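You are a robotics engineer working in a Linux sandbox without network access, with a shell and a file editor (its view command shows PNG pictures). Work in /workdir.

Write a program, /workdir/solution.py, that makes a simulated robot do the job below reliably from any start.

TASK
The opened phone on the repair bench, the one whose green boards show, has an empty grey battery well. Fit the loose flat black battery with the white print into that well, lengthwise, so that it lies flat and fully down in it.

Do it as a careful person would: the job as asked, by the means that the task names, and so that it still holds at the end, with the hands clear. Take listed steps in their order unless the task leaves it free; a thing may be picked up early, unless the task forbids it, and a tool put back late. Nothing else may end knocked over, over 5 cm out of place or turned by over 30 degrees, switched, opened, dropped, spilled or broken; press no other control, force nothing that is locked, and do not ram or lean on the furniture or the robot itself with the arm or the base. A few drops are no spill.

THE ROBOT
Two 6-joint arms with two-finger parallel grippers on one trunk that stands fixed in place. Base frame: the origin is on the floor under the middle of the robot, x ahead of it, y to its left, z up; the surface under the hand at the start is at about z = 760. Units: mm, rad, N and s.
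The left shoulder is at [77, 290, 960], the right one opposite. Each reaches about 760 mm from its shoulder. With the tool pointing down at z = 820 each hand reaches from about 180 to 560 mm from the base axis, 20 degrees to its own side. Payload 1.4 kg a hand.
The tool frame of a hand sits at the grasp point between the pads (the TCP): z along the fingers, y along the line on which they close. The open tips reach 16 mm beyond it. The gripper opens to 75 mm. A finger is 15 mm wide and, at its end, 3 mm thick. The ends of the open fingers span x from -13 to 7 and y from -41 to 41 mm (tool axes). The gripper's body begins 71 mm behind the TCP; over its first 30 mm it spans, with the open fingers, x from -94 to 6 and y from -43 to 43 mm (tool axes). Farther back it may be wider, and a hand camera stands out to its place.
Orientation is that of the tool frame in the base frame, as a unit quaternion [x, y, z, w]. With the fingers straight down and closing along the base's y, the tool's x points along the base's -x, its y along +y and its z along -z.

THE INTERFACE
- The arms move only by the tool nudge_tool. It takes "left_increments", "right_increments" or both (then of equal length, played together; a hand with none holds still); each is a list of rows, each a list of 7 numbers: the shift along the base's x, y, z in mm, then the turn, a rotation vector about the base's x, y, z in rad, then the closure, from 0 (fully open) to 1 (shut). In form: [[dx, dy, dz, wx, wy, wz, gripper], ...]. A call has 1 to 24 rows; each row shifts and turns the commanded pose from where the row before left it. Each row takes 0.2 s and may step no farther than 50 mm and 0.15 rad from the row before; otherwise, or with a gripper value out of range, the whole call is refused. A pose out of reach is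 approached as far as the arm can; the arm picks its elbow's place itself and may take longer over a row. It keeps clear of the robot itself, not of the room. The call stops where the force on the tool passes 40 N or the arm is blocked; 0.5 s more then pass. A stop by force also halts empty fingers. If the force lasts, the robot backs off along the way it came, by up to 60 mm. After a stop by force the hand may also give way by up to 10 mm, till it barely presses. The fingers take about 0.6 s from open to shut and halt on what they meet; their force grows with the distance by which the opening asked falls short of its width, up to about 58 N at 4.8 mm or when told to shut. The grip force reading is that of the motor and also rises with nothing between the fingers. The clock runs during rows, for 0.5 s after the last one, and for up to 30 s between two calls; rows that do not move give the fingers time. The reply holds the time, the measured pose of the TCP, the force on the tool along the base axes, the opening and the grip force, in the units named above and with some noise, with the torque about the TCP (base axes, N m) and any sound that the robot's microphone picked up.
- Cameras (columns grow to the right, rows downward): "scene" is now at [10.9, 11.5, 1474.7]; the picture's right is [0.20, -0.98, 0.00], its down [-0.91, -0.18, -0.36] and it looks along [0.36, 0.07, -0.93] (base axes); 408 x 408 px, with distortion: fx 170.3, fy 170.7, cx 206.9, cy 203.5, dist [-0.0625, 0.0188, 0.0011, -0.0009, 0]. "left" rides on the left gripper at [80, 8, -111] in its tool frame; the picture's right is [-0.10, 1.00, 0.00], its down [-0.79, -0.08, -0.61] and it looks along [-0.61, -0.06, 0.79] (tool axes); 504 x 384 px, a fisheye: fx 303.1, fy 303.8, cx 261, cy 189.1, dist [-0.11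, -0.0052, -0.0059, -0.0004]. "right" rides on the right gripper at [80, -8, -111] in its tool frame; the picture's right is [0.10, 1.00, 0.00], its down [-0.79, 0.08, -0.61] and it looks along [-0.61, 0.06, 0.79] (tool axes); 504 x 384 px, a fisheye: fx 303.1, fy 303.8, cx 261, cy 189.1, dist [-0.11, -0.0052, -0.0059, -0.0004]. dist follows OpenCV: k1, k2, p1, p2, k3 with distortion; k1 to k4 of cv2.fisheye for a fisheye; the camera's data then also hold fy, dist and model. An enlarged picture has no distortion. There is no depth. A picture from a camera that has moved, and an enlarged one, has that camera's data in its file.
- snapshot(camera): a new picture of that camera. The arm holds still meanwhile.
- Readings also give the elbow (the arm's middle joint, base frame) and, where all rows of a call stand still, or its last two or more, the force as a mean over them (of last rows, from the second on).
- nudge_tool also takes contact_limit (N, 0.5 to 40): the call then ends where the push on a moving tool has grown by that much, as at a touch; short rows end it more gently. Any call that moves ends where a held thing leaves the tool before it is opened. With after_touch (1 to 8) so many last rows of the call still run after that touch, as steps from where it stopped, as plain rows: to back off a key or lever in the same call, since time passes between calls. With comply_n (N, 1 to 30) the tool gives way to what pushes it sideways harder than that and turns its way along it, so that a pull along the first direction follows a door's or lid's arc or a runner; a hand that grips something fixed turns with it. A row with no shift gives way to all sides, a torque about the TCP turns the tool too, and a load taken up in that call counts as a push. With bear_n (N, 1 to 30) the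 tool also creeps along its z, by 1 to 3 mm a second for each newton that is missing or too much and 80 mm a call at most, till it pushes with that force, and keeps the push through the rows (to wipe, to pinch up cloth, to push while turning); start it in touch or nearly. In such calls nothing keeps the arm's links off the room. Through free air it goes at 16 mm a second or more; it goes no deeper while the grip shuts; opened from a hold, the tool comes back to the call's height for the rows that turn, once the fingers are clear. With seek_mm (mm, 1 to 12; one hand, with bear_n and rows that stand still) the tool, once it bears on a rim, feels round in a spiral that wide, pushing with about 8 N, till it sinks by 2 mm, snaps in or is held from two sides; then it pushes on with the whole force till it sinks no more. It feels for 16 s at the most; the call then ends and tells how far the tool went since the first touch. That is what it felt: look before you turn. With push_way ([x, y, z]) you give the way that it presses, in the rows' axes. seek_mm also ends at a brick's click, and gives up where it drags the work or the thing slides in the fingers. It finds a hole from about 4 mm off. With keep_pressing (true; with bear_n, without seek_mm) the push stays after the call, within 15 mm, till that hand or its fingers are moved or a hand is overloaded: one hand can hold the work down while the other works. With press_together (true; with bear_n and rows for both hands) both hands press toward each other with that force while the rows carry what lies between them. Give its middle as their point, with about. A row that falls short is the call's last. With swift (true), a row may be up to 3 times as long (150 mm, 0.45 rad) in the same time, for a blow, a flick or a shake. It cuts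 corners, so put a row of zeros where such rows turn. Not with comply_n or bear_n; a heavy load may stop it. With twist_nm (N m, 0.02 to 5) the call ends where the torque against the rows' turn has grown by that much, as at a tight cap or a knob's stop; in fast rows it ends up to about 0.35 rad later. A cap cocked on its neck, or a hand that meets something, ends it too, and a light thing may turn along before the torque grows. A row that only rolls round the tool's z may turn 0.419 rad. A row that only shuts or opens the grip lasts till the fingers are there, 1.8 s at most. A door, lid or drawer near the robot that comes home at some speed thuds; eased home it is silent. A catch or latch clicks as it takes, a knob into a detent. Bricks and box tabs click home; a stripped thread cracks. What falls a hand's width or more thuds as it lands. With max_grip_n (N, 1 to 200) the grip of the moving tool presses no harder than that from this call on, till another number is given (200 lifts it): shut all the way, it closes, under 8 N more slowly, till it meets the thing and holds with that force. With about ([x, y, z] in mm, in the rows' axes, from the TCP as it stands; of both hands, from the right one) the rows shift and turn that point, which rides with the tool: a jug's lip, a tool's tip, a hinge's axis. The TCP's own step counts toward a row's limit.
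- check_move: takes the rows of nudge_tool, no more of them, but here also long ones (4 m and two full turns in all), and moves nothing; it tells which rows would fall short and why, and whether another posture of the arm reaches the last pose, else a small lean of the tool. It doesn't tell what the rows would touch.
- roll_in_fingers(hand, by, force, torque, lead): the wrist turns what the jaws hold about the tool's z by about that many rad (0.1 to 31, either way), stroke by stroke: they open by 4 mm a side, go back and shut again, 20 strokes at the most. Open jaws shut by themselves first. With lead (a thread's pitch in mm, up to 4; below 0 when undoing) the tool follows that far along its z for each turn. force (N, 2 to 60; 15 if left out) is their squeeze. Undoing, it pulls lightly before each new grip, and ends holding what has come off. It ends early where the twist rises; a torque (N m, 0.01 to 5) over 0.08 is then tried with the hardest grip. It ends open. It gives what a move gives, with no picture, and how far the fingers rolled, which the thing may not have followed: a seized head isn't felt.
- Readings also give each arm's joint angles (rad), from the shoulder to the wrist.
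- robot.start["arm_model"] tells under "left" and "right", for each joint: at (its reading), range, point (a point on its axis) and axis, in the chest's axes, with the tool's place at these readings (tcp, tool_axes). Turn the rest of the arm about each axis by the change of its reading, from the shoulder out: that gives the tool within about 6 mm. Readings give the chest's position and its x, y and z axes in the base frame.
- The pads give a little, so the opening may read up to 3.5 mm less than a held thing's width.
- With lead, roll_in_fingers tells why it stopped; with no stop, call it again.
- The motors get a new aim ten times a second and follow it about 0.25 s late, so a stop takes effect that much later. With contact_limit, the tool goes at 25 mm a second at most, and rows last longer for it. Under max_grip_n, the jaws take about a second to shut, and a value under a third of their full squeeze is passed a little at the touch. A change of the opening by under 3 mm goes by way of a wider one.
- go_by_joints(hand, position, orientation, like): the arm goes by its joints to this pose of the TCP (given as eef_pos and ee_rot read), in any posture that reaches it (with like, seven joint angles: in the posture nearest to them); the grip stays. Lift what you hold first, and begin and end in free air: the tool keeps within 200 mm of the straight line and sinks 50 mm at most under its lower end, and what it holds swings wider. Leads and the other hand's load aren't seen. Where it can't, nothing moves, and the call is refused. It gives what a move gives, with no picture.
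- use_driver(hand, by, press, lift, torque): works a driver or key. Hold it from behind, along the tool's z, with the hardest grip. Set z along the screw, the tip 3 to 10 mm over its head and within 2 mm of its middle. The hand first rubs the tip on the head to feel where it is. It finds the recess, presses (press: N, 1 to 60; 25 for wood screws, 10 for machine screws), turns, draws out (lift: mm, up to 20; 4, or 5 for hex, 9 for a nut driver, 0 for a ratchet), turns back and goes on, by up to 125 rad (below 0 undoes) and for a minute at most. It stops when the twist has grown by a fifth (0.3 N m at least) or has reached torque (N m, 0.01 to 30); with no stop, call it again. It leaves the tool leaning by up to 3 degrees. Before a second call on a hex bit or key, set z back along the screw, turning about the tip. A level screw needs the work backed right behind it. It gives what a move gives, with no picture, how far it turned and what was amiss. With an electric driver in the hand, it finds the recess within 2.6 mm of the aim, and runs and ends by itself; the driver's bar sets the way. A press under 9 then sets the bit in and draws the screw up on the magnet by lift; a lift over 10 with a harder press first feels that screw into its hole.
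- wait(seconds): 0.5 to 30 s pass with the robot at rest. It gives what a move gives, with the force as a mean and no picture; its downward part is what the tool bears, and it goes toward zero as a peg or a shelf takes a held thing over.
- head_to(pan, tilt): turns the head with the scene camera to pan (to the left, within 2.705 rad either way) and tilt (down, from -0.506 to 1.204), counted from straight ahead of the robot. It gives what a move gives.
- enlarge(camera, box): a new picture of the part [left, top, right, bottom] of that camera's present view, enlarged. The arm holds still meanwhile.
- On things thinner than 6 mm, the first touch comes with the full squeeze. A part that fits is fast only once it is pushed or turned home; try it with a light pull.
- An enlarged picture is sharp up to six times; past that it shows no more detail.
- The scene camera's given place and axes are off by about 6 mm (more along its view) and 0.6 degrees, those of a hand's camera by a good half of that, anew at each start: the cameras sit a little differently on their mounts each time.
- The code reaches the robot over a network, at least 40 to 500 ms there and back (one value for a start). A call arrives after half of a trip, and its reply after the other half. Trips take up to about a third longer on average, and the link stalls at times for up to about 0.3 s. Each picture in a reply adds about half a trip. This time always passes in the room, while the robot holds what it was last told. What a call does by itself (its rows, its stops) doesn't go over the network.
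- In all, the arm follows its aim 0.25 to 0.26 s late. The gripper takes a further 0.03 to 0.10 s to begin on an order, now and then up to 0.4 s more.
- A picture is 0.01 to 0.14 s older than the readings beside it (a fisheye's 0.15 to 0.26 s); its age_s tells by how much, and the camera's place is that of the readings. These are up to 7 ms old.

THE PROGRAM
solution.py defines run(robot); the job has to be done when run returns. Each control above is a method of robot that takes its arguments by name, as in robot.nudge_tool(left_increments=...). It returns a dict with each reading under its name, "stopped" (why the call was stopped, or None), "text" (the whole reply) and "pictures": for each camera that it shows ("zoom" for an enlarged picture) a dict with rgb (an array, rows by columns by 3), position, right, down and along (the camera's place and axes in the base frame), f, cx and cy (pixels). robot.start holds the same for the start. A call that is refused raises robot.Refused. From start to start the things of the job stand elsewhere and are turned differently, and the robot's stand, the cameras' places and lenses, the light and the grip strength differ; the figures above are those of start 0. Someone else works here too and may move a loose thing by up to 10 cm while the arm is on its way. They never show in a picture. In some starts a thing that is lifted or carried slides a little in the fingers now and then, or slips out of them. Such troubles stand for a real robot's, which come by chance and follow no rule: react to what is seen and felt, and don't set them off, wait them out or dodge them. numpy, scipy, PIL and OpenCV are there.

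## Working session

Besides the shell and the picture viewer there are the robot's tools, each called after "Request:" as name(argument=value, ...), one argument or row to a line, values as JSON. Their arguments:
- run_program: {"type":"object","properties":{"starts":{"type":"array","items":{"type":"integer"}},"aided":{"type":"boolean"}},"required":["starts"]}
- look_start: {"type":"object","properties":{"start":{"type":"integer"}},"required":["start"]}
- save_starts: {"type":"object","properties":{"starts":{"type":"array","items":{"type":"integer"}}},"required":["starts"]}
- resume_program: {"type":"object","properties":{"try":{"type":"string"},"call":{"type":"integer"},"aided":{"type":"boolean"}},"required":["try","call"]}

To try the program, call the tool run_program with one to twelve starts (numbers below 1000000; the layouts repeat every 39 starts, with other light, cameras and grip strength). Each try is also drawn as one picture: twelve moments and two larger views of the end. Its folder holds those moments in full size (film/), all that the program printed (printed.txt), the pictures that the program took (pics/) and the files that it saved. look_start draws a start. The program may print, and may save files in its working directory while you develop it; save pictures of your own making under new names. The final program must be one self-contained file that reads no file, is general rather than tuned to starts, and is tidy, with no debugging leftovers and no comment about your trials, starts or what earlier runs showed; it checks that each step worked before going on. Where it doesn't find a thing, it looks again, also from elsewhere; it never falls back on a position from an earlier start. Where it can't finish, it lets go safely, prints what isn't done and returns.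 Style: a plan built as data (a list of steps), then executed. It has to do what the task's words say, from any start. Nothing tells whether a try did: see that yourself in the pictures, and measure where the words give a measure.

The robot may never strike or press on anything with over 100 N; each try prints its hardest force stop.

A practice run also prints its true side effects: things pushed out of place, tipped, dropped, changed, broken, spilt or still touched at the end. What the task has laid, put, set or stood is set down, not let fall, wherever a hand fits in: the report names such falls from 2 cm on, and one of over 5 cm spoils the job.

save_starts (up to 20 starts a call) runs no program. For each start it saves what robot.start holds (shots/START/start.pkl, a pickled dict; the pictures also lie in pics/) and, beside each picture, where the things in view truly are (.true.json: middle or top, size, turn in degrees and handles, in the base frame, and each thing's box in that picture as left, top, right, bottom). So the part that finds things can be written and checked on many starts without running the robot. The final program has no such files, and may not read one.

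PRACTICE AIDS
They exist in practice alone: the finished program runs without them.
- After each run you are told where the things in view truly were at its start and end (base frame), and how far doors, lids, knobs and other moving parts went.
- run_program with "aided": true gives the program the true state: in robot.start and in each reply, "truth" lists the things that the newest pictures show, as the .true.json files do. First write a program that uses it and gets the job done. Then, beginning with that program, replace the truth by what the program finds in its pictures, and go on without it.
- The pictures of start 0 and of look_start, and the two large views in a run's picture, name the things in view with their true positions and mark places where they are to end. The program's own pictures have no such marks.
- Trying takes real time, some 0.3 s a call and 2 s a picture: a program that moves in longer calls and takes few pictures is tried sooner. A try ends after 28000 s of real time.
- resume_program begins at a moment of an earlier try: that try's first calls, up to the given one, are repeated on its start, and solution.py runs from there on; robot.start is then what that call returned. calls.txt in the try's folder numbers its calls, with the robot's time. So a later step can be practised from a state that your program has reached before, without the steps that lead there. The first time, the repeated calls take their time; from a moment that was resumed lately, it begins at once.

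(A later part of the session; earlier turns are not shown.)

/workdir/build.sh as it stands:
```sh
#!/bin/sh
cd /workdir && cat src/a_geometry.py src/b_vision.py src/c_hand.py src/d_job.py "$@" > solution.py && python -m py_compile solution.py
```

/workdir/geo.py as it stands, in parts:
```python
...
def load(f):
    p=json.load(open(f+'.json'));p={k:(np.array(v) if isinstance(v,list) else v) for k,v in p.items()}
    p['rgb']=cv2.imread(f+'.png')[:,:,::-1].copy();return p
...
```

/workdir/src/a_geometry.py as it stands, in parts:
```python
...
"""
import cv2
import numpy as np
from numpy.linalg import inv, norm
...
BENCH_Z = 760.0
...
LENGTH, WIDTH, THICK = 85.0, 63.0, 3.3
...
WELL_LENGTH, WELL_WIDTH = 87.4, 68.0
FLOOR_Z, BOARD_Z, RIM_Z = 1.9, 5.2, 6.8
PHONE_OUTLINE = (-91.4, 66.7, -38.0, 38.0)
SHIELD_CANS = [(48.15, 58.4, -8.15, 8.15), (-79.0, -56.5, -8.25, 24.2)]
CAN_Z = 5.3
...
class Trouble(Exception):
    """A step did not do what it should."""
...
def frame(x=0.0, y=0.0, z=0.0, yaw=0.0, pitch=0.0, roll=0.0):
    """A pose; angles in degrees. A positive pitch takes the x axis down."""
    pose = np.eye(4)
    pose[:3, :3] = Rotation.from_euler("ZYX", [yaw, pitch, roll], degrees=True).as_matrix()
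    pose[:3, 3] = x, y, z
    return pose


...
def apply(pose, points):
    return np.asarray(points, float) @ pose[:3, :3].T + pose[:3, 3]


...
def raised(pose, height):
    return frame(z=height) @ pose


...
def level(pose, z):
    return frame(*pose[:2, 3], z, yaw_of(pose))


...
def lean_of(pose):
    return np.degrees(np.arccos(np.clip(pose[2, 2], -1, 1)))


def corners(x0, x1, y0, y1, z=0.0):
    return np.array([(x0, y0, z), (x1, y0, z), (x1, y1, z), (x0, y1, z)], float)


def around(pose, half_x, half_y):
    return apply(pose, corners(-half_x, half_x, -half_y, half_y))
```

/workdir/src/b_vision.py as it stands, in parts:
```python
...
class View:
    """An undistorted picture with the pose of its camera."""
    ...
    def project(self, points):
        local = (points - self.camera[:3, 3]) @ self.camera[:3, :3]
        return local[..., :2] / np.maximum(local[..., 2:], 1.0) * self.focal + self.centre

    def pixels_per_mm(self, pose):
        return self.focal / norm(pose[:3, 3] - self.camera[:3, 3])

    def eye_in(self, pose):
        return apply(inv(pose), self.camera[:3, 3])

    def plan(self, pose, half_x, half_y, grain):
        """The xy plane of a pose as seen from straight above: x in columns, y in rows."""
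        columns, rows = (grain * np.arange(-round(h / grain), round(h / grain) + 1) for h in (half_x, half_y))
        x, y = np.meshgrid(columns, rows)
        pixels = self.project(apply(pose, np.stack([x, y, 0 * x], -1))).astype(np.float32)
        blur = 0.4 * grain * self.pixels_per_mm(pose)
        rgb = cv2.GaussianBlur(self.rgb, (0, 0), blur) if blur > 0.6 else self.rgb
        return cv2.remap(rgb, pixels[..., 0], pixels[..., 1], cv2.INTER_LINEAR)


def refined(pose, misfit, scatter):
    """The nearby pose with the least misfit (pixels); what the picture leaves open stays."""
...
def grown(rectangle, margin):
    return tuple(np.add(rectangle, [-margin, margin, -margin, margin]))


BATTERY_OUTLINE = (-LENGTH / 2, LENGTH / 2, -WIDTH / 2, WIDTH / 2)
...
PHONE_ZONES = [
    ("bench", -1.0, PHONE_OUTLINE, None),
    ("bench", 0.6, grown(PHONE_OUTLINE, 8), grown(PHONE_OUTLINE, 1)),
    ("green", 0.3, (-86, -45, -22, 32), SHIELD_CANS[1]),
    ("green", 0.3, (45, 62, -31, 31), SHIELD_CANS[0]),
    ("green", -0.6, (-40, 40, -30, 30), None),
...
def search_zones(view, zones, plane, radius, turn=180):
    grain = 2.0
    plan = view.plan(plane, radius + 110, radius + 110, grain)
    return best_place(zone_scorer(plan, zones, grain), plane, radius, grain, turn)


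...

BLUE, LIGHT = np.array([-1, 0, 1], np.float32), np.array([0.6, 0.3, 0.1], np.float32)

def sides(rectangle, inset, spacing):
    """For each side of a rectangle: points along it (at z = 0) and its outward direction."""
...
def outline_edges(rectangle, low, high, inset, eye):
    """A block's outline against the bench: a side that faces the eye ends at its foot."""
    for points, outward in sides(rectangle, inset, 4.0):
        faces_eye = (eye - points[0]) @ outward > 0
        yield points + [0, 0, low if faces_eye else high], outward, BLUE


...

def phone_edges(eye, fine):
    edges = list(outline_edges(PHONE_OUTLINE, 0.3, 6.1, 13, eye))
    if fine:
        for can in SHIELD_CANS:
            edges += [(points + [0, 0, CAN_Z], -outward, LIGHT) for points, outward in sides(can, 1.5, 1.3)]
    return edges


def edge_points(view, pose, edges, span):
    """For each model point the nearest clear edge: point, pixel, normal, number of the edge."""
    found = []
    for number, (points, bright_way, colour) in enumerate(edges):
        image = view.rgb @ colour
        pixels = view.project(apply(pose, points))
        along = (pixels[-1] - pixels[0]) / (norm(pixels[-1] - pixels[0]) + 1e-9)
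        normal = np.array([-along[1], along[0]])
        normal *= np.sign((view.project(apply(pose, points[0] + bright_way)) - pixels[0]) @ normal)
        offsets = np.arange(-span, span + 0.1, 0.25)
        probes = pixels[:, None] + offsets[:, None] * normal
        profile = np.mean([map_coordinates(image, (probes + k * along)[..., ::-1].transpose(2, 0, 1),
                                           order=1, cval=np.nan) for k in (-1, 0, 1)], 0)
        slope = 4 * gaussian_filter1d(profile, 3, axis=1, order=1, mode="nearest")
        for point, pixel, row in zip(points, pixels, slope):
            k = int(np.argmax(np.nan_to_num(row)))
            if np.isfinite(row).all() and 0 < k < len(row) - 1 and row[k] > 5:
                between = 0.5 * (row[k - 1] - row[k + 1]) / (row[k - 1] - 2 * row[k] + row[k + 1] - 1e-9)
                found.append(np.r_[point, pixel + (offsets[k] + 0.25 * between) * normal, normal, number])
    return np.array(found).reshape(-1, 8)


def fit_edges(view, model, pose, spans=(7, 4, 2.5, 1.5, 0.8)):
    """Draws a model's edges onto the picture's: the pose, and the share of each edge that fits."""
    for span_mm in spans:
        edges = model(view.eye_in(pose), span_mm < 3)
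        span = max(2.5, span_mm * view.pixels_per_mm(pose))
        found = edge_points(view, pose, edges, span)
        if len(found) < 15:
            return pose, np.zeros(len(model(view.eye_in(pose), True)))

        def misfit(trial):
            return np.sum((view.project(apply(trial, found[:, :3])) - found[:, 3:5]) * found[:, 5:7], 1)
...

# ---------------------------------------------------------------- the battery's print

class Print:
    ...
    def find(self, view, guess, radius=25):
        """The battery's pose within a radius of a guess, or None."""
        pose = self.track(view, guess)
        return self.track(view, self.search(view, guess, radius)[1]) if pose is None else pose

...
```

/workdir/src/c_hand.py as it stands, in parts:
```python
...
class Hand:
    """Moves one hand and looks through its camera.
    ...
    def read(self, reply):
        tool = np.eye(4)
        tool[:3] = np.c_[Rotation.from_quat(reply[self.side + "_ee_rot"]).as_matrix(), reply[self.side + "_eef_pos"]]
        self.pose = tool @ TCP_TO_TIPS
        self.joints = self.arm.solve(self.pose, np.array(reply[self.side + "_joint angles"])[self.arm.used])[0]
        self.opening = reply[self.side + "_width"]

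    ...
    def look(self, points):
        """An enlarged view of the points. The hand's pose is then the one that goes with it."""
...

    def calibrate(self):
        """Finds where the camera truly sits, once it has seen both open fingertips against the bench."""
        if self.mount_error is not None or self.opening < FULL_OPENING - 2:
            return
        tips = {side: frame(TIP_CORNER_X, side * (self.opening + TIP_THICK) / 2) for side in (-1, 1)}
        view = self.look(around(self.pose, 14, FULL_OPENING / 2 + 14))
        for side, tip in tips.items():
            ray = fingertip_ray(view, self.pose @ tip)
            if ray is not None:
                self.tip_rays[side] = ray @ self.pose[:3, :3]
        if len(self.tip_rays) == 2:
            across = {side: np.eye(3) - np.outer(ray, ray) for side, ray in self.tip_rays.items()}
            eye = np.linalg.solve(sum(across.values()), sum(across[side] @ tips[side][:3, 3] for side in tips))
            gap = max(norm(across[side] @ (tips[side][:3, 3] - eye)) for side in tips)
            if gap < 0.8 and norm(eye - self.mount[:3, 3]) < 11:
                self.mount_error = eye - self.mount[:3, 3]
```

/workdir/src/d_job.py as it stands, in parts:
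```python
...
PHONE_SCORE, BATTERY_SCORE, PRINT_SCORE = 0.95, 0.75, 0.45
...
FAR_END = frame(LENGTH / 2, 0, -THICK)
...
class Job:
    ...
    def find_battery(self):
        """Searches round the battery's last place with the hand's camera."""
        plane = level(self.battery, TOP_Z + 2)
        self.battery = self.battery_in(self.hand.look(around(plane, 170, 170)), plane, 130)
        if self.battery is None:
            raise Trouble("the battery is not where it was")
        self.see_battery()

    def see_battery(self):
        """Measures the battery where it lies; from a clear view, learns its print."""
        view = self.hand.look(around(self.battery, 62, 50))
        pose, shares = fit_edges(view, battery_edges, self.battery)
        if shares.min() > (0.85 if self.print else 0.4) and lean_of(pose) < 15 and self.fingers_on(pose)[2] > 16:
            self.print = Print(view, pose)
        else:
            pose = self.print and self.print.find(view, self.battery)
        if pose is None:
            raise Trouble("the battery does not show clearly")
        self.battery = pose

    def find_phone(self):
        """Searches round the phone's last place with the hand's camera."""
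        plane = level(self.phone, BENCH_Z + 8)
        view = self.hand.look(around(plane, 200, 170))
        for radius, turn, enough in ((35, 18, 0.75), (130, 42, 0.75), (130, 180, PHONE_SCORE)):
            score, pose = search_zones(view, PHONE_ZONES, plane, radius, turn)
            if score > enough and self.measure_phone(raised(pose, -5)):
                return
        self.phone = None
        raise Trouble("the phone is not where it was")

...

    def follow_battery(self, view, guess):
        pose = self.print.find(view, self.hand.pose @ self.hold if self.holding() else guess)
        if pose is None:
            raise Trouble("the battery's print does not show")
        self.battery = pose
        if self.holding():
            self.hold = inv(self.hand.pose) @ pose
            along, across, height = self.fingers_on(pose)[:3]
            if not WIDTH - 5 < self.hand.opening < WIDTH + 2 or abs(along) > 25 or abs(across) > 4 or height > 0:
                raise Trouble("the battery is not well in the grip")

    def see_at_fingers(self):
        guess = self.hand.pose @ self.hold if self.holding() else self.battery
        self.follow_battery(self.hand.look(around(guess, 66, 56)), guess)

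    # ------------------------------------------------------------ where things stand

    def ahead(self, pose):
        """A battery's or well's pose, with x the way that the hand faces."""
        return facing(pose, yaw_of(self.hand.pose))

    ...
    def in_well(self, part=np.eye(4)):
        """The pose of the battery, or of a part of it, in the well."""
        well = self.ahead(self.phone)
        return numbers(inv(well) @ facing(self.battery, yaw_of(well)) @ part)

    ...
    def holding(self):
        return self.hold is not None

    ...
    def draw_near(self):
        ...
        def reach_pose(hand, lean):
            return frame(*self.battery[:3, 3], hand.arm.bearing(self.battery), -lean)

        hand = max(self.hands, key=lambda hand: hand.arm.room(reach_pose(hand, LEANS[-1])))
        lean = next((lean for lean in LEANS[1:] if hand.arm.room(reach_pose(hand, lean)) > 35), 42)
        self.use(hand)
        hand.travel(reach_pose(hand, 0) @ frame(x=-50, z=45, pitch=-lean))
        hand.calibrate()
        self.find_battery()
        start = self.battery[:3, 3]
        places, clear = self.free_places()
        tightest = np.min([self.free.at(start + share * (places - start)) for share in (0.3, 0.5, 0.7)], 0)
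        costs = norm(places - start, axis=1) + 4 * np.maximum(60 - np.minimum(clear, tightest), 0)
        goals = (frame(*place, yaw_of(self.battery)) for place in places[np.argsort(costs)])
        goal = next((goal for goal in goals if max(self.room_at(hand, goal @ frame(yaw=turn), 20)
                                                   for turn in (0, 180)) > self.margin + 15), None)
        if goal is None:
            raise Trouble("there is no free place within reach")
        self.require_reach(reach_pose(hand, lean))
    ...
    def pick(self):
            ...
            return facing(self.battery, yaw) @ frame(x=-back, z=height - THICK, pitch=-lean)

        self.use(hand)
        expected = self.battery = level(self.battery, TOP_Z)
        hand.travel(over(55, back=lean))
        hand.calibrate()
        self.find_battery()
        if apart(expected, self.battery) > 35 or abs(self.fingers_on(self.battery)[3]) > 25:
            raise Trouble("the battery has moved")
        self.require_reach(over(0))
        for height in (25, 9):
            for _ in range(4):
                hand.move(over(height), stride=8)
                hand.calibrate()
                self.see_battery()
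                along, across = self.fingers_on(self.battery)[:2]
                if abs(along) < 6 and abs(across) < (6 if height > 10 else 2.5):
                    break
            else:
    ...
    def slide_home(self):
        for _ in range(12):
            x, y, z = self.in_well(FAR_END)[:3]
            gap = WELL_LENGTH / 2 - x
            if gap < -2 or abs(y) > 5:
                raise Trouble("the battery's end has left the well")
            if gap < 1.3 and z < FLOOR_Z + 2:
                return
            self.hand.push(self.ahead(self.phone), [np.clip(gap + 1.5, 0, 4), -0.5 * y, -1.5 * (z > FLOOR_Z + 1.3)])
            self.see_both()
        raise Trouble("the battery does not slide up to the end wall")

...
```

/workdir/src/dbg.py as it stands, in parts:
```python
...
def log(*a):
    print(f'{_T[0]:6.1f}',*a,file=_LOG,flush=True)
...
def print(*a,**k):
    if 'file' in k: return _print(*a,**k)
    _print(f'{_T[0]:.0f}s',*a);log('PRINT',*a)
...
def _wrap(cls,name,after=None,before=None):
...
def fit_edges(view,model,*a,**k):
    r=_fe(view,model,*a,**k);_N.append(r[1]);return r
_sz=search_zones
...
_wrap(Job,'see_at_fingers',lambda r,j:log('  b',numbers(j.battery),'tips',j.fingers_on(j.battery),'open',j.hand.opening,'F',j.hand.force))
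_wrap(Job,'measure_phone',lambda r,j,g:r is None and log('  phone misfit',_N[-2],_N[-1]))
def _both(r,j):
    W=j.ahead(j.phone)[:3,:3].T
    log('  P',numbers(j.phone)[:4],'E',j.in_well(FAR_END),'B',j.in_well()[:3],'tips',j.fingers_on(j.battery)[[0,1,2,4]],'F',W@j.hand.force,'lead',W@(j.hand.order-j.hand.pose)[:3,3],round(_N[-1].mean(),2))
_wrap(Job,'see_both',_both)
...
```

View /workdir/v/m.png

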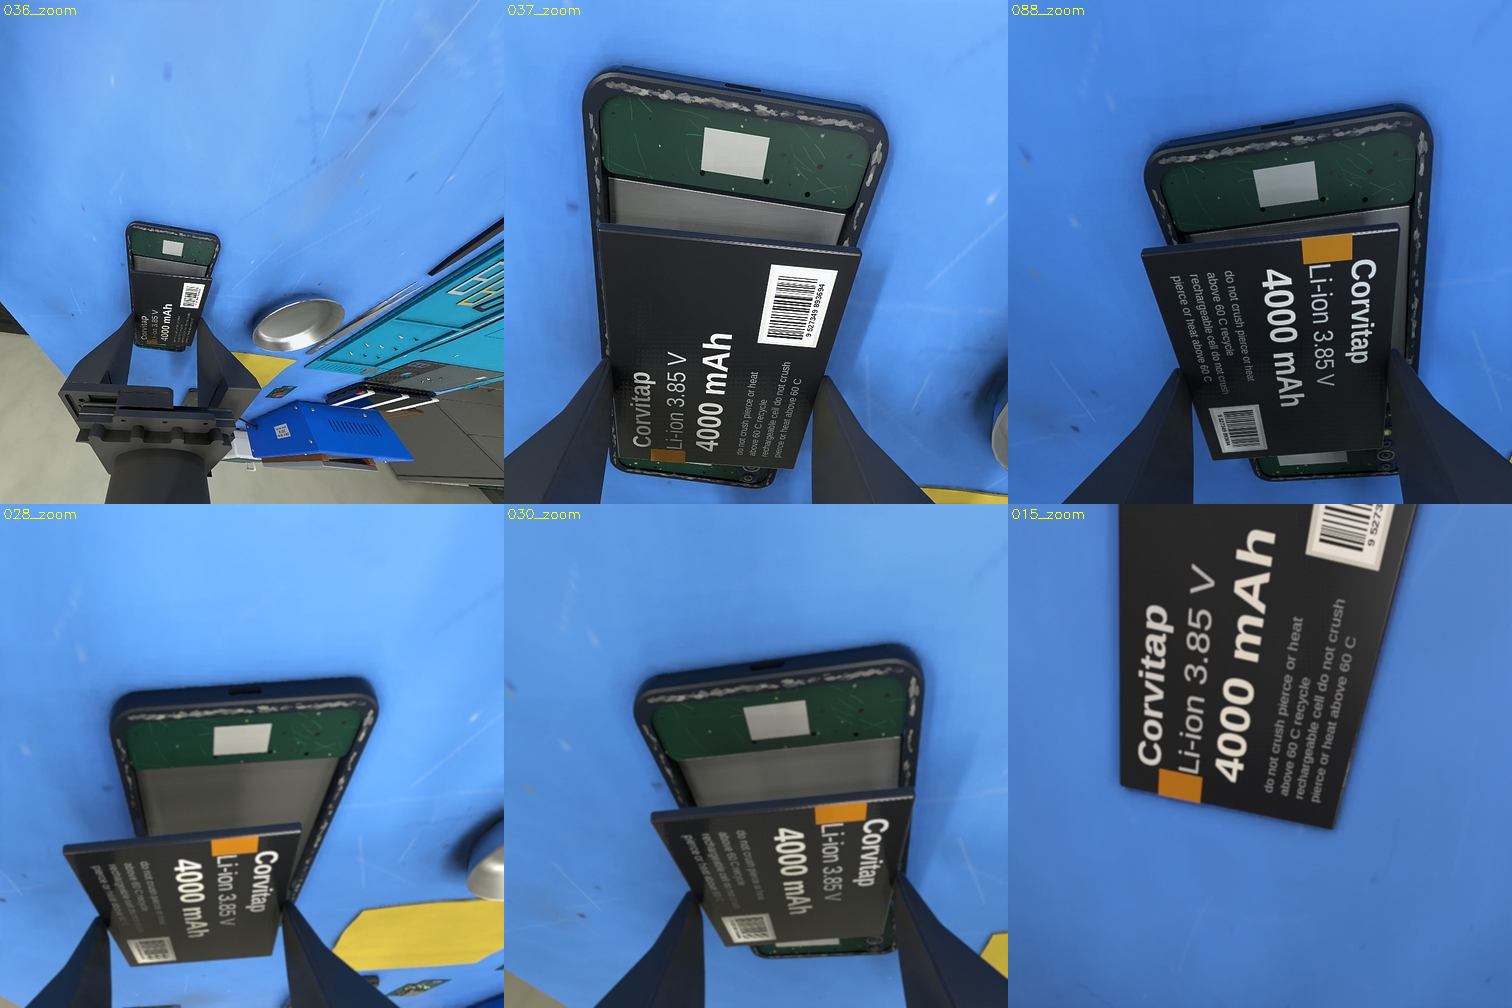

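```bash
cd /workdir && python - <<'EOF'
a=open('src/a_geometry.py').read()
a=a.replace('import cv2\n','import copy\n\nimport cv2\n')
open('src/a_geometry.py','w').write(a)
b=open('src/b_vision.py').read()
b=b.replace('''    def plan(self, pose, half_x, half_y, grain):''','''    def without(self, solids):
        """The same view, blank where the given convex solids (sets of points) show."""
        view = copy.copy(self)
        view.rgb = self.rgb.copy()
        for solid in solids:
            cv2.fillConvexPoly(view.rgb, cv2.convexHull(self.project(solid).astype(np.int32)), (np.nan,) * 3)
        return view

    def plan(self, pose, half_x, half_y, grain):''')
b=b.replace('''        rgb = cv2.GaussianBlur(self.rgb, (0, 0), blur) if blur > 0.6 else self.rgb
''','''        rgb = np.nan_to_num(self.rgb)
        rgb = cv2.GaussianBlur(rgb, (0, 0), blur) if blur > 0.6 else rgb
''')
b=b.replace('''BLUE, LIGHT = np.array([-1, 0, 1], np.float32), np.array([0.6, 0.3, 0.1], np.float32)''','''BLUE, GREEN, LIGHT = np.array([[-1, 0, 1], [-3, 3, 0], [0.6, 0.3, 0.1]], np.float32)''')
old=b[b.index("def phone_edges"):b.index("# ---------------------------------------------------------------- the battery's print")]
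b=b.replace(old,'''def phone_edges(eye, fine):
    """The outline, the brink of the nearer board and, for a fine fit, the shield cans."""
    near = np.sign(eye[0])
    brink = np.array([(near * WELL_LENGTH / 2, y, BOARD_Z) for y in np.linspace(-20, 28, 14)])
    edges = [*outline_edges(PHONE_OUTLINE, 0.3, 6.1, 13, eye), (brink, np.array([near, 0, 0]), GREEN)]
    if fine:
        for can in SHIELD_CANS:
            edges += [(points + [0, 0, CAN_Z], -outward, LIGHT) for points, outward in sides(can, 1.5, 1.3)]
    return edges


def edge_points(view, pose, edges, span):
    """Rows of model point, nearest clear edge pixel, normal and edge number; and how many points show."""
    found, showing = [], 0
    for number, (points, bright_way, colour) in enumerate(edges):
        pixels = view.project(apply(pose, points))
        along = (pixels[-1] - pixels[0]) / (norm(pixels[-1] - pixels[0]) + 1e-9)
        normal = np.array([-along[1], along[0]])
        normal *= np.sign((view.project(apply(pose, points[0] + bright_way)) - pixels[0]) @ normal)
        offsets = np.arange(-span, span + 0.1, 0.25)
        probes = (pixels[:, None] + offsets[:, None] * normal).astype(np.float32)
        profile = sum(cv2.remap(view.rgb, probes + np.float32(k * along), None, cv2.INTER_LINEAR,
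                                borderValue=(np.nan,) * 3) for k in (-1, 0, 1)) @ colour / 3
        slope = 4 * gaussian_filter1d(profile, 3, axis=1, order=1, mode="nearest")
        showing += np.isfinite(slope[:, len(offsets) // 2]).sum()
        for point, pixel, row in zip(points, pixels, slope):
            k = int(np.argmax(np.nan_to_num(row)))
            if 0 < k < len(row) - 1 and np.isfinite(row[k - 1:k + 2]).all() and row[k] > 5:
                between = 0.5 * (row[k - 1] - row[k + 1]) / (row[k - 1] - 2 * row[k] + row[k + 1] - 1e-9)
                found.append(np.r_[point, pixel + (offsets[k] + 0.25 * between) * normal, normal, number])
    return np.array(found).reshape(-1, 8), showing


def fit_edges(view, model, pose):
    """Draws a model's edges onto the picture's.

    Gives the pose, the share of each edge that fits, and the share of all that shows that fits.
    """
    for span_mm in (8, 5, 3.5, 2.5, 1.5, 0.8):
        edges = model(view.eye_in(pose), span_mm < 3)
        span = max(2.5, span_mm * view.pixels_per_mm(pose))
        found, showing = edge_points(view, pose, edges, span)
        if len(found) < 15:
            return pose, np.zeros(len(model(view.eye_in(pose), True))), 0.0

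        def misfit(trial):
            return np.sum((view.project(apply(trial, found[:, :3])) - found[:, 3:5]) * found[:, 5:7], 1)

        pose = refined(pose, misfit, span / 6)
    close = np.abs(misfit(pose)) < max(0.8, 0.35 * view.pixels_per_mm(pose))
    counts = np.bincount(found[close, 7].astype(int), minlength=len(edges))
    return pose, counts / [len(points) for points, _, _ in edges], close.sum() / max(showing, len(found))


def fit_phone(view, guess):
    """The phone's pose near a guess, or None."""
    fits = []
    for x, yaw in ((0, 0), (0, 5), (0, -5), (6, 0), (-6, 0), (6, 5), (6, -5), (-6, 5), (-6, -5)):
        pose, shares, share = fit_edges(view, phone_edges, guess @ frame(x, yaw=yaw))
        long_sides, cans = shares[[0, 2]], shares[5:].reshape(2, 4).mean(1)
        if share > 0.7 and long_sides.min() > 0.12 and cans.max() > 0.7 and lean_of(pose) < 15:
            if share > 0.88:
                return pose
            fits.append((share, pose))
    return max(fits, key=lambda fit: fit[0])[1] if fits else None


''')
open('src/b_vision.py','w').write(b)

c=open('src/c_hand.py').read()
c=c.replace('''    def calibrate(self):''','''    def fingers(self):
        """Each finger as a convex solid, a little too large."""
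        taper = np.r_[corners(-5, 6, -1.5, 6, -1.5), corners(-12, 40, -1.5, 34, 55)] + [0, self.opening / 2, 0]
        return [apply(self.pose, taper * [1, side, 1]) for side in (-1, 1)]

    def calibrate(self):''')
open('src/c_hand.py','w').write(c)

d=open('src/d_job.py').read()
d=d.replace('''            raise Trouble("the battery is not where it was")
        self.see_battery()
''','''            raise Trouble("the battery is not where it was")
''')
d=d.replace("pose, shares = fit_edges(view, battery_edges, self.battery)","pose, shares, _ = fit_edges(view, battery_edges, self.battery)")
old=d[d.index("    def find_phone(self):"):d.index("    def follow_battery")]
d=d.replace(old,'''    def in_front(self):
        """The solids that may hide parts of the phone."""
        battery = [apply(self.battery, corners(*grown(BATTERY_OUTLINE, 1), z)) for z in (0.5, -THICK)]
        return [np.concatenate(battery), *self.hand.fingers()]

    def find_phone(self):
        """Searches round the phone's last place with the hand's camera."""
        plane = level(self.phone, BENCH_Z + 8)
        self.see_at_fingers()
        view = self.hand.look(around(plane, 200, 170)).without(self.in_front())
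        for radius, turn, enough in ((35, 18, 0.6), (130, 42, 0.6), (130, 180, PHONE_SCORE)):
            score, rough = search_zones(view, PHONE_ZONES, plane, radius, turn)
            if score > enough:
                self.phone = fit_phone(self.look_at_phone(rough).without(self.in_front()), raised(rough, -5))
                if self.phone is not None:
                    return
        self.phone = None
        raise Trouble("the phone is not where it was")

    def look_at_phone(self, pose):
        return self.hand.look(apply(pose, corners(*grown(PHONE_OUTLINE, 16))))

    def see_both(self):
        """Measures the phone and the battery over it in one view."""
        view = self.look_at_phone(self.phone)
        self.follow_battery(view)
        pose = fit_phone(view.without(self.in_front()), self.phone)
        if pose is None:
            return self.find_phone()
        self.phone = pose

''')
d=d.replace('''    def follow_battery(self, view, guess):
        pose = self.print.find(view, self.hand.pose @ self.hold if self.holding() else guess)''','''    def follow_battery(self, view):
        pose = self.print.find(view, self.battery_now())''')
d=d.replace('''        guess = self.hand.pose @ self.hold if self.holding() else self.battery
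        self.follow_battery(self.hand.look(around(guess, 66, 56)), guess)
''','''        self.follow_battery(self.hand.look(around(self.battery_now(), 66, 56)))
''')
d=d.replace('''    def ahead(self, pose):''','''    def battery_now(self):
        return self.hand.pose @ self.hold if self.holding() else self.battery

    def ahead(self, pose):''')
d=d.replace('''        self.find_battery()
        start = self.battery[:3, 3]''','''        self.find_battery()
        self.see_battery()
        start = self.battery[:3, 3]''')
d=d.replace('''            raise Trouble("the battery has moved")
''','''            raise Trouble("the battery has moved")
        self.see_battery()
''')
d=d.replace('''        for _ in range(12):
            x, y, z = self.in_well(FAR_END)[:3]
            gap = WELL_LENGTH / 2 - x
            if gap < -2 or abs(y) > 5:
                raise Trouble("the battery's end has left the well")
            if gap < 1.3 and z < FLOOR_Z + 2:
                return
''','''        gaps = [np.inf, np.inf]
        for _ in range(12):
            x, y, z = self.in_well(FAR_END)[:3]
            gap = WELL_LENGTH / 2 - x
            if gap < -2 or abs(y) > 5:
                raise Trouble("the battery's end has left the well")
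            if z < FLOOR_Z + 2 and (gap < 1.2 or gap < 2.2 and gaps[-2] - gap < 0.4):
                return
            gaps.append(gap)
''')
open('src/d_job.py','w').write(d)

g=open('src/dbg.py').read()
g=g.replace("_N.append(r[1]);return r","_N.append(r[1]);_S.append(r[2]);return r").replace("_N=[0]","_N=[0];_S=[0]")
g=g.replace("_wrap(Job,'measure_phone',lambda r,j,g:r is None and log('  phone misfit',_N[-2],_N[-1]))","""_fp=fit_phone
def fit_phone(view,guess):
    n=len(_S);r=_fp(view,guess);s=np.array(_S[n:])
    if r is None or len(s)>1:
        log('  phonefit',r is not None,[round(float(x),2) for x in s],_N[n+int(np.argmax(s))])
        np.savez_compressed(f'fit_{_T[0]:05.0f}_{n}.npz',rgb=view.rgb.astype(np.float16),camera=view.camera,focal=view.focal,centre=view.centre,guess=guess)
    return r""")
g=g.replace("round(_N[-1].mean(),2)","round(_S[-1],2)")
open('src/dbg.py','w').write(g)
EOF
./build.sh src/dbg.py
cat > t15.py <<'EOF'
import geo,time,pickle
exec(open('src/a_geometry.py').read()+open('src/b_vision.py').read()+open('src/c_hand.py').read())
class R: pass
ims=[]
for s,side,pics,P in [(3,'right',['037'],frame(369.9,76.8,763,136.5)),(13,'left',['088'],frame(445.7,65.9,763,136.5)),(5,'left',['028','030'],frame(403.4,106.7,763,127.5))]:
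    r=R();r.start=pickle.load(open(f'shots/{s}/start.pkl','rb'));H=Hand(r,side);H.opening=62
    for p in pics:
        v=View(geo.load(f'runs/013_start{s}/pics/{p}_zoom'));H.pose=v.camera@inv(H.mount)
        w=v.without(H.fingers());im=np.nan_to_num(w.rgb)*0.5+v.rgb*0.5
        ims.append(im[:,:,::-1].astype(np.uint8))
        t=time.time();print(fit_edges(w,phone_edges,P)[1:],time.time()-t)
cv2.imwrite('v/m.png',np.hstack(ims))
EOF
python t15.py
```

```text
(array([0.46, 0.21, 0.1 , 1.  , 0.36, 0.  , 0.5 , 1.  , 0.92, 0.  , 0.29, 0.35, 0.75]), np.float64(0.4605263157894737)) 0.25784826278686523
(array([0.44, 0.16, 0.18, 1.  , 1.  , 1.  , 1.  , 1.  , 1.  , 0.41, 0.  , 0.41, 0.96]), np.float64(0.5921052631578947)) 0.18619823455810547
(array([0.56, 0.32, 0.  , 1.  , 0.14, 1.  , 0.  , 1.  , 1.  , 0.  , 0.38, 0.29, 0.  ]), np.float64(0.38197424892703863)) 0.3798511028289795
(array([0.08, 0.95, 0.49, 0.47, 0.  , 0.  , 0.  , 0.  , 0.  , 0.  , 0.  , 0.24, 0.5 ]), np.float64(0.29017857142857145)) 0.29570984840393066
```

View /workdir/v/m.png

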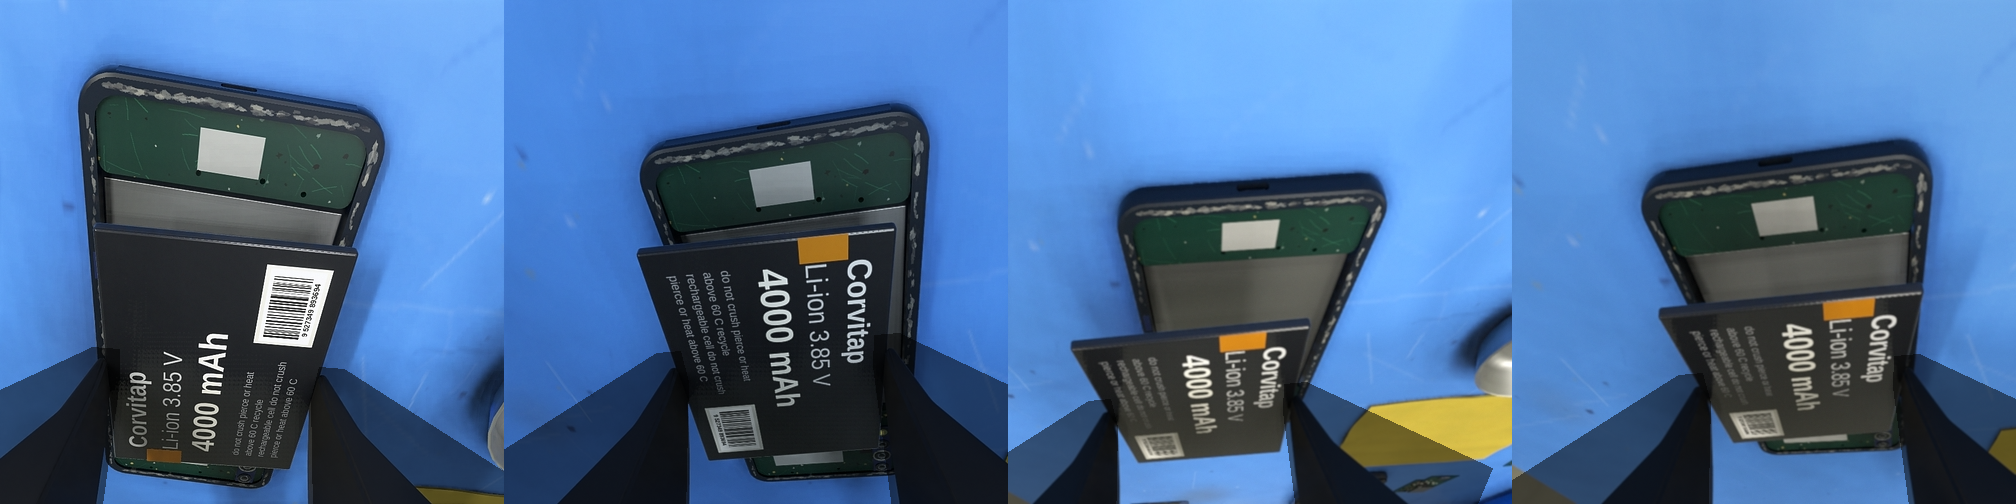

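```bash
cd /workdir && sed -i 's/corners(-12, 40, -1.5, 34, 55)/corners(-7, 40, -1.5, 24, 55)/' src/c_hand.py && ./build.sh src/dbg.py
```

```text
(no output)
```

Request:
run_program(
  starts=[3,5,36,12],
  aided=true,
)

```text
start 3: the program ran to its end; ended at 98 s after 67 calls; force stops 0; side effects: none; picture: runs/014_start3/film.png
truly, at the start (base frame, mm): fitted battery middle [437.0, -150.0, 762.0], turned 156.0 degrees; phone battery well top [373.0, 65.0, 762.0], turned 135.0 degrees; opened phone middle [382.0, 57.0, 763.0], turned 135.0 degrees; steel parts dish middle [481.0, 163.0, 768.0], turned 135.0 degrees; flux tin lid middle [343.0, 315.0, 776.0], turned 135.0 degrees; flux tin middle [343.0, 315.0, 768.0], turned 135.0 degrees; nylon spudger middle [429.0, 316.0, 762.0], turned 137.0 degrees; straight tweezers leg middle [537.0, 208.0, 764.0], turned to -0.0 degrees (shut 0.0, open 2.0); straight tweezers middle [529.0, 216.0, 761.0], turned 133.0 degrees; SIM card tray middle [509.0, 296.0, 764.0], turned 136.0 degrees; yellow screen cloth middle [582.0, 70.0, 761.0]; opening pick middle [449.0, 363.0, 763.0], turned -175.0 degrees; SIM card tray middle [532.0, 307.0, 764.0], turned 138.0 degrees; opening pick middle [495.0, 367.0, 763.0], turned 135.0 degrees; speaker module middle [394.0, 415.0, 765.0], turned 125.0 degrees; SIM card tray middle [551.0, 321.0, 764.0], turned 124.0 degrees
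truly, at the end (base frame, mm): fitted battery middle [375.0, 66.0, 764.0], turned 135.0 degrees; phone battery well top [373.0, 65.0, 762.0], turned 135.0 degrees; glass dish middle [247.0, 445.0, 775.0], turned 135.0 degrees; flux tin lid middle [343.0, 315.0, 776.0], turned 135.0 degrees; flux tin middle [343.0, 315.0, 768.0], turned 135.0 degrees; suction cup middle [350.0, 487.0, 781.0], turned 165.0 degrees; speaker module middle [394.0, 415.0, 765.0], turned 125.0 degrees; battery tester middle [159.0, 513.0, 767.0], turned 135.0 degrees; camera module middle [421.0, 431.0, 765.0], turned 155.0 degrees; nylon spudger middle [429.0, 316.0, 762.0], turned 137.0 degrees; opening pick middle [449.0, 363.0, 763.0], turned -175.0 degrees; opening pick middle [495.0, 367.0, 763.0], turned 135.0 degrees; green bottle cap middle [493.0, 423.0, 766.0], turned 135.0 degrees; dark parts pot middle [368.0, 612.0, 778.0], turned 135.0 degrees; white cleaning brush middle [447.0, 571.0, 770.0], turned -117.0 degrees; white opening pick middle [505.0, 459.0, 763.0], turned 147.0 degrees
truly, parts that move: straight tweezers leg turns from 0 (shut) to 2 (open) degrees: -0 at the start, -0 to -0 on the way, -0 at the end; battery test button slides from 0 (shut) to 2 (open) mm: -0 at the start, -0 to -0 on the way, -0 at the end
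18s Could not pick up the battery: the battery does not show clearly.
42s Could not carry the battery over the well: stopped in row 8 (right hand): the held thing left the tool.
98s Done: the battery lies flat in the well.

start 5: the program ran to its end; ended at 475 s after 270 calls; force stops 0; side effects: none; picture: runs/014_start5/film.png
truly, at the start (base frame, mm): fitted battery middle [518.0, -13.0, 762.0], turned 9.0 degrees; phone battery well top [409.0, 101.0, 762.0], turned 135.0 degrees; flux tin lid middle [378.0, 350.0, 776.0], turned 135.0 degrees; flux tin middle [378.0, 350.0, 768.0], turned 135.0 degrees; opened phone middle [417.0, 92.0, 763.0], turned 135.0 degrees; steel parts dish middle [516.0, 198.0, 768.0], turned 135.0 degrees; nylon spudger middle [465.0, 351.0, 762.0], turned 137.0 degrees; opening pick middle [484.0, 399.0, 763.0], turned -175.0 degrees; SIM card tray middle [544.0, 331.0, 764.0], turned 136.0 degrees; straight tweezers leg middle [572.0, 243.0, 764.0], turned to -0.0 degrees (shut 0.0, open 2.0); straight tweezers middle [564.0, 252.0, 761.0], turned 133.0 degrees; speaker module middle [429.0, 450.0, 765.0], turned 125.0 degrees; glass dish middle [283.0, 481.0, 775.0], turned 135.0 degrees; SIM card tray middle [567.0, 342.0, 764.0], turned 138.0 degrees; opening pick middle [531.0, 402.0, 763.0], turned 135.0 degrees; camera module middle [457.0, 466.0, 765.0], turned 155.0 degrees
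truly, at the end (base frame, mm): fitted battery middle [402.0, 111.0, 764.0], turned -47.0 degrees; phone battery well top [400.0, 110.0, 762.0], turned 133.0 degrees; glass dish middle [283.0, 481.0, 775.0], turned 135.0 degrees; flux tin lid middle [378.0, 350.0, 776.0], turned 135.0 degrees; flux tin middle [378.0, 350.0, 768.0], turned 135.0 degrees; battery tester middle [194.0, 548.0, 767.0], turned 135.0 degrees; suction cup middle [385.0, 523.0, 781.0], turned 165.0 degrees; speaker module middle [429.0, 450.0, 765.0], turned 125.0 degrees; nylon spudger middle [465.0, 351.0, 762.0], turned 137.0 degrees; battery test button middle [197.0, 594.0, 775.0], slid to -0.0 (shut 0.0, open 2.0); camera module middle [457.0, 466.0, 765.0], turned 155.0 degrees; opening pick middle [484.0, 399.0, 763.0], turned -175.0 degrees; opening pick middle [531.0, 402.0, 763.0], turned 135.0 degrees; green bottle cap middle [528.0, 458.0, 766.0], turned 135.0 degrees; SIM card tray middle [544.0, 331.0, 764.0], turned 136.0 degrees; dark parts pot middle [404.0, 647.0, 778.0], turned 135.0 degrees
truly, parts that move: straight tweezers leg turns from 0 (shut) to 2 (open) degrees: -0 at the start, -0 to -0 on the way, -0 at the end; battery test button slides from 0 (shut) to 2 (open) mm: -0 at the start, -0 to -0 on the way, -0 at the end
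38s Could not carry the battery over the well: the phone is not where it was.
98s Could not carry the battery over the well: the phone is not where it was.
164s Could not carry the battery over the well: the phone is not where it was.
226s Could not carry the battery over the well: the phone is not where it was.
287s Could not carry the battery over the well: the phone is not where it was.
340s Could not pick up the battery: the battery does not show clearly.
350s Could not pick up the battery: the battery is not where it was.
386s Could not carry the battery over the well: the phone is not where it was.
475s Done: the battery lies flat in the well.

start 36: the program ran to its end; ended at 71 s after 48 calls; force stops 0; side effects: none; picture: runs/014_start36/film.png
truly, at the start (base frame, mm): fitted battery middle [441.0, -105.0, 762.0], turned 166.0 degrees; phone battery well top [338.0, 101.0, 762.0], turned 135.0 degrees; opened phone middle [346.0, 92.0, 763.0], turned 135.0 degrees; steel parts dish middle [445.0, 198.0, 768.0], turned 135.0 degrees; inner cover middle [559.0, -219.0, 761.0], turned 135.0 degrees; flux tin lid middle [308.0, 350.0, 776.0], turned 135.0 degrees; flux tin middle [308.0, 350.0, 768.0], turned 135.0 degrees; straight tweezers leg middle [501.0, 243.0, 764.0], turned to -0.0 degrees (shut 0.0, open 2.0); straight tweezers middle [494.0, 252.0, 761.0], turned 133.0 degrees; yellow screen cloth middle [547.0, 105.0, 761.0]; nylon spudger middle [394.0, 351.0, 762.0], turned 137.0 degrees; SIM card tray middle [474.0, 331.0, 764.0], turned 136.0 degrees; cracked screen glass middle [636.0, -35.0, 769.0], turned -134.0 degrees; cracked phone middle [636.0, -35.0, 764.0], turned -134.0 degrees; SIM card tray middle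 [496.0, 342.0, 764.0], turned 138.0 degrees; opening pick middle [414.0, 399.0, 763.0], turned -175.0 degrees
truly, at the end (base frame, mm): fitted battery middle [339.0, 100.0, 764.0], turned 135.0 degrees; phone battery well top [338.0, 100.0, 762.0], turned 135.0 degrees; flux tin lid middle [308.0, 350.0, 776.0], turned 135.0 degrees; flux tin middle [308.0, 350.0, 768.0], turned 135.0 degrees; glass dish middle [212.0, 481.0, 775.0], turned 135.0 degrees; speaker module middle [359.0, 450.0, 765.0], turned 125.0 degrees; nylon spudger middle [394.0, 351.0, 762.0], turned 137.0 degrees; suction cup middle [315.0, 523.0, 781.0], turned 165.0 degrees; camera module middle [386.0, 466.0, 765.0], turned 155.0 degrees; opening pick middle [414.0, 399.0, 763.0], turned -175.0 degrees; opening pick middle [460.0, 402.0, 763.0], turned 135.0 degrees; green bottle cap middle [457.0, 458.0, 766.0], turned 135.0 degrees; SIM card tray middle [474.0, 331.0, 764.0], turned 136.0 degrees; battery tester middle [124.0, 548.0, 767.0], turned 135.0 degrees; peg jaw middle [492.0, 436.0, 767.0], turned to -0.0 degrees (shut 0.0, open 24.0); green clamp peg middle [492.0, 441.0, 767.0], turned 177.0 degrees
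truly, parts that move: straight tweezers leg turns from 0 (shut) to 2 (open) degrees: -0 at the start, -0 to -0 on the way, -0 at the end; peg jaw turns from 0 (shut) to 24 (open) degrees: -0 at the start, -0 to -0 on the way, -0 at the end
71s Done: the battery lies flat in the well.

start 12: the program ran to its end; ended at 114 s after 68 calls; force stops 0; side effects: none; picture: runs/014_start12/film.png
truly, at the start (base frame, mm): fitted battery middle [526.0, -96.0, 762.0], turned -144.0 degrees; phone battery well top [409.0, 101.0, 762.0], turned 135.0 degrees; opened phone middle [417.0, 92.0, 763.0], turned 135.0 degrees; flux tin lid middle [378.0, 350.0, 776.0], turned 135.0 degrees; flux tin middle [378.0, 350.0, 768.0], turned 135.0 degrees; steel parts dish middle [516.0, 198.0, 768.0], turned 135.0 degrees; inner cover middle [629.0, -219.0, 761.0], turned 135.0 degrees; nylon spudger middle [465.0, 351.0, 762.0], turned 137.0 degrees; straight tweezers leg middle [572.0, 243.0, 764.0], turned to -0.0 degrees (shut 0.0, open 2.0); straight tweezers middle [564.0, 252.0, 761.0], turned 133.0 degrees; yellow screen cloth middle [618.0, 105.0, 761.0]; SIM card tray middle [544.0, 331.0, 764.0], turned 136.0 degrees; opening pick middle [484.0, 399.0, 763.0], turned -175.0 degrees; glass dish middle [283.0, 481.0, 775.0], turned 135.0 degrees
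truly, at the end (base frame, mm): fitted battery middle [409.0, 100.0, 764.0], turned 135.0 degrees; phone battery well top [409.0, 100.0, 762.0], turned 135.0 degrees; flux tin lid middle [378.0, 350.0, 776.0], turned 135.0 degrees; glass dish middle [283.0, 481.0, 775.0], turned 135.0 degrees; flux tin middle [378.0, 350.0, 768.0], turned 135.0 degrees; speaker module middle [429.0, 450.0, 765.0], turned 125.0 degrees; battery tester middle [194.0, 548.0, 767.0], turned 135.0 degrees; suction cup middle [385.0, 523.0, 781.0], turned 165.0 degrees; nylon spudger middle [465.0, 351.0, 762.0], turned 137.0 degrees; camera module middle [457.0, 466.0, 765.0], turned 155.0 degrees; battery test button middle [197.0, 594.0, 775.0], slid to -0.0 (shut 0.0, open 2.0); opening pick middle [484.0, 399.0, 763.0], turned -175.0 degrees; opening pick middle [531.0, 402.0, 763.0], turned 135.0 degrees; green bottle cap middle [528.0, 458.0, 766.0], turned 135.0 degrees; SIM card tray middle [544.0, 331.0, 764.0], turned 136.0 degrees; solder reel middle [71.0, 608.0, 772.0], turned 135.0 degrees
truly, parts that move: straight tweezers leg turns from 0 (shut) to 2 (open) degrees: -0 at the start, -0 to -0 on the way, -0 at the end; battery test button slides from 0 (shut) to 2 (open) mm: -0 at the start, -0 to -0 on the way, -0 at the end
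114s Done: the battery lies flat in the well.
```

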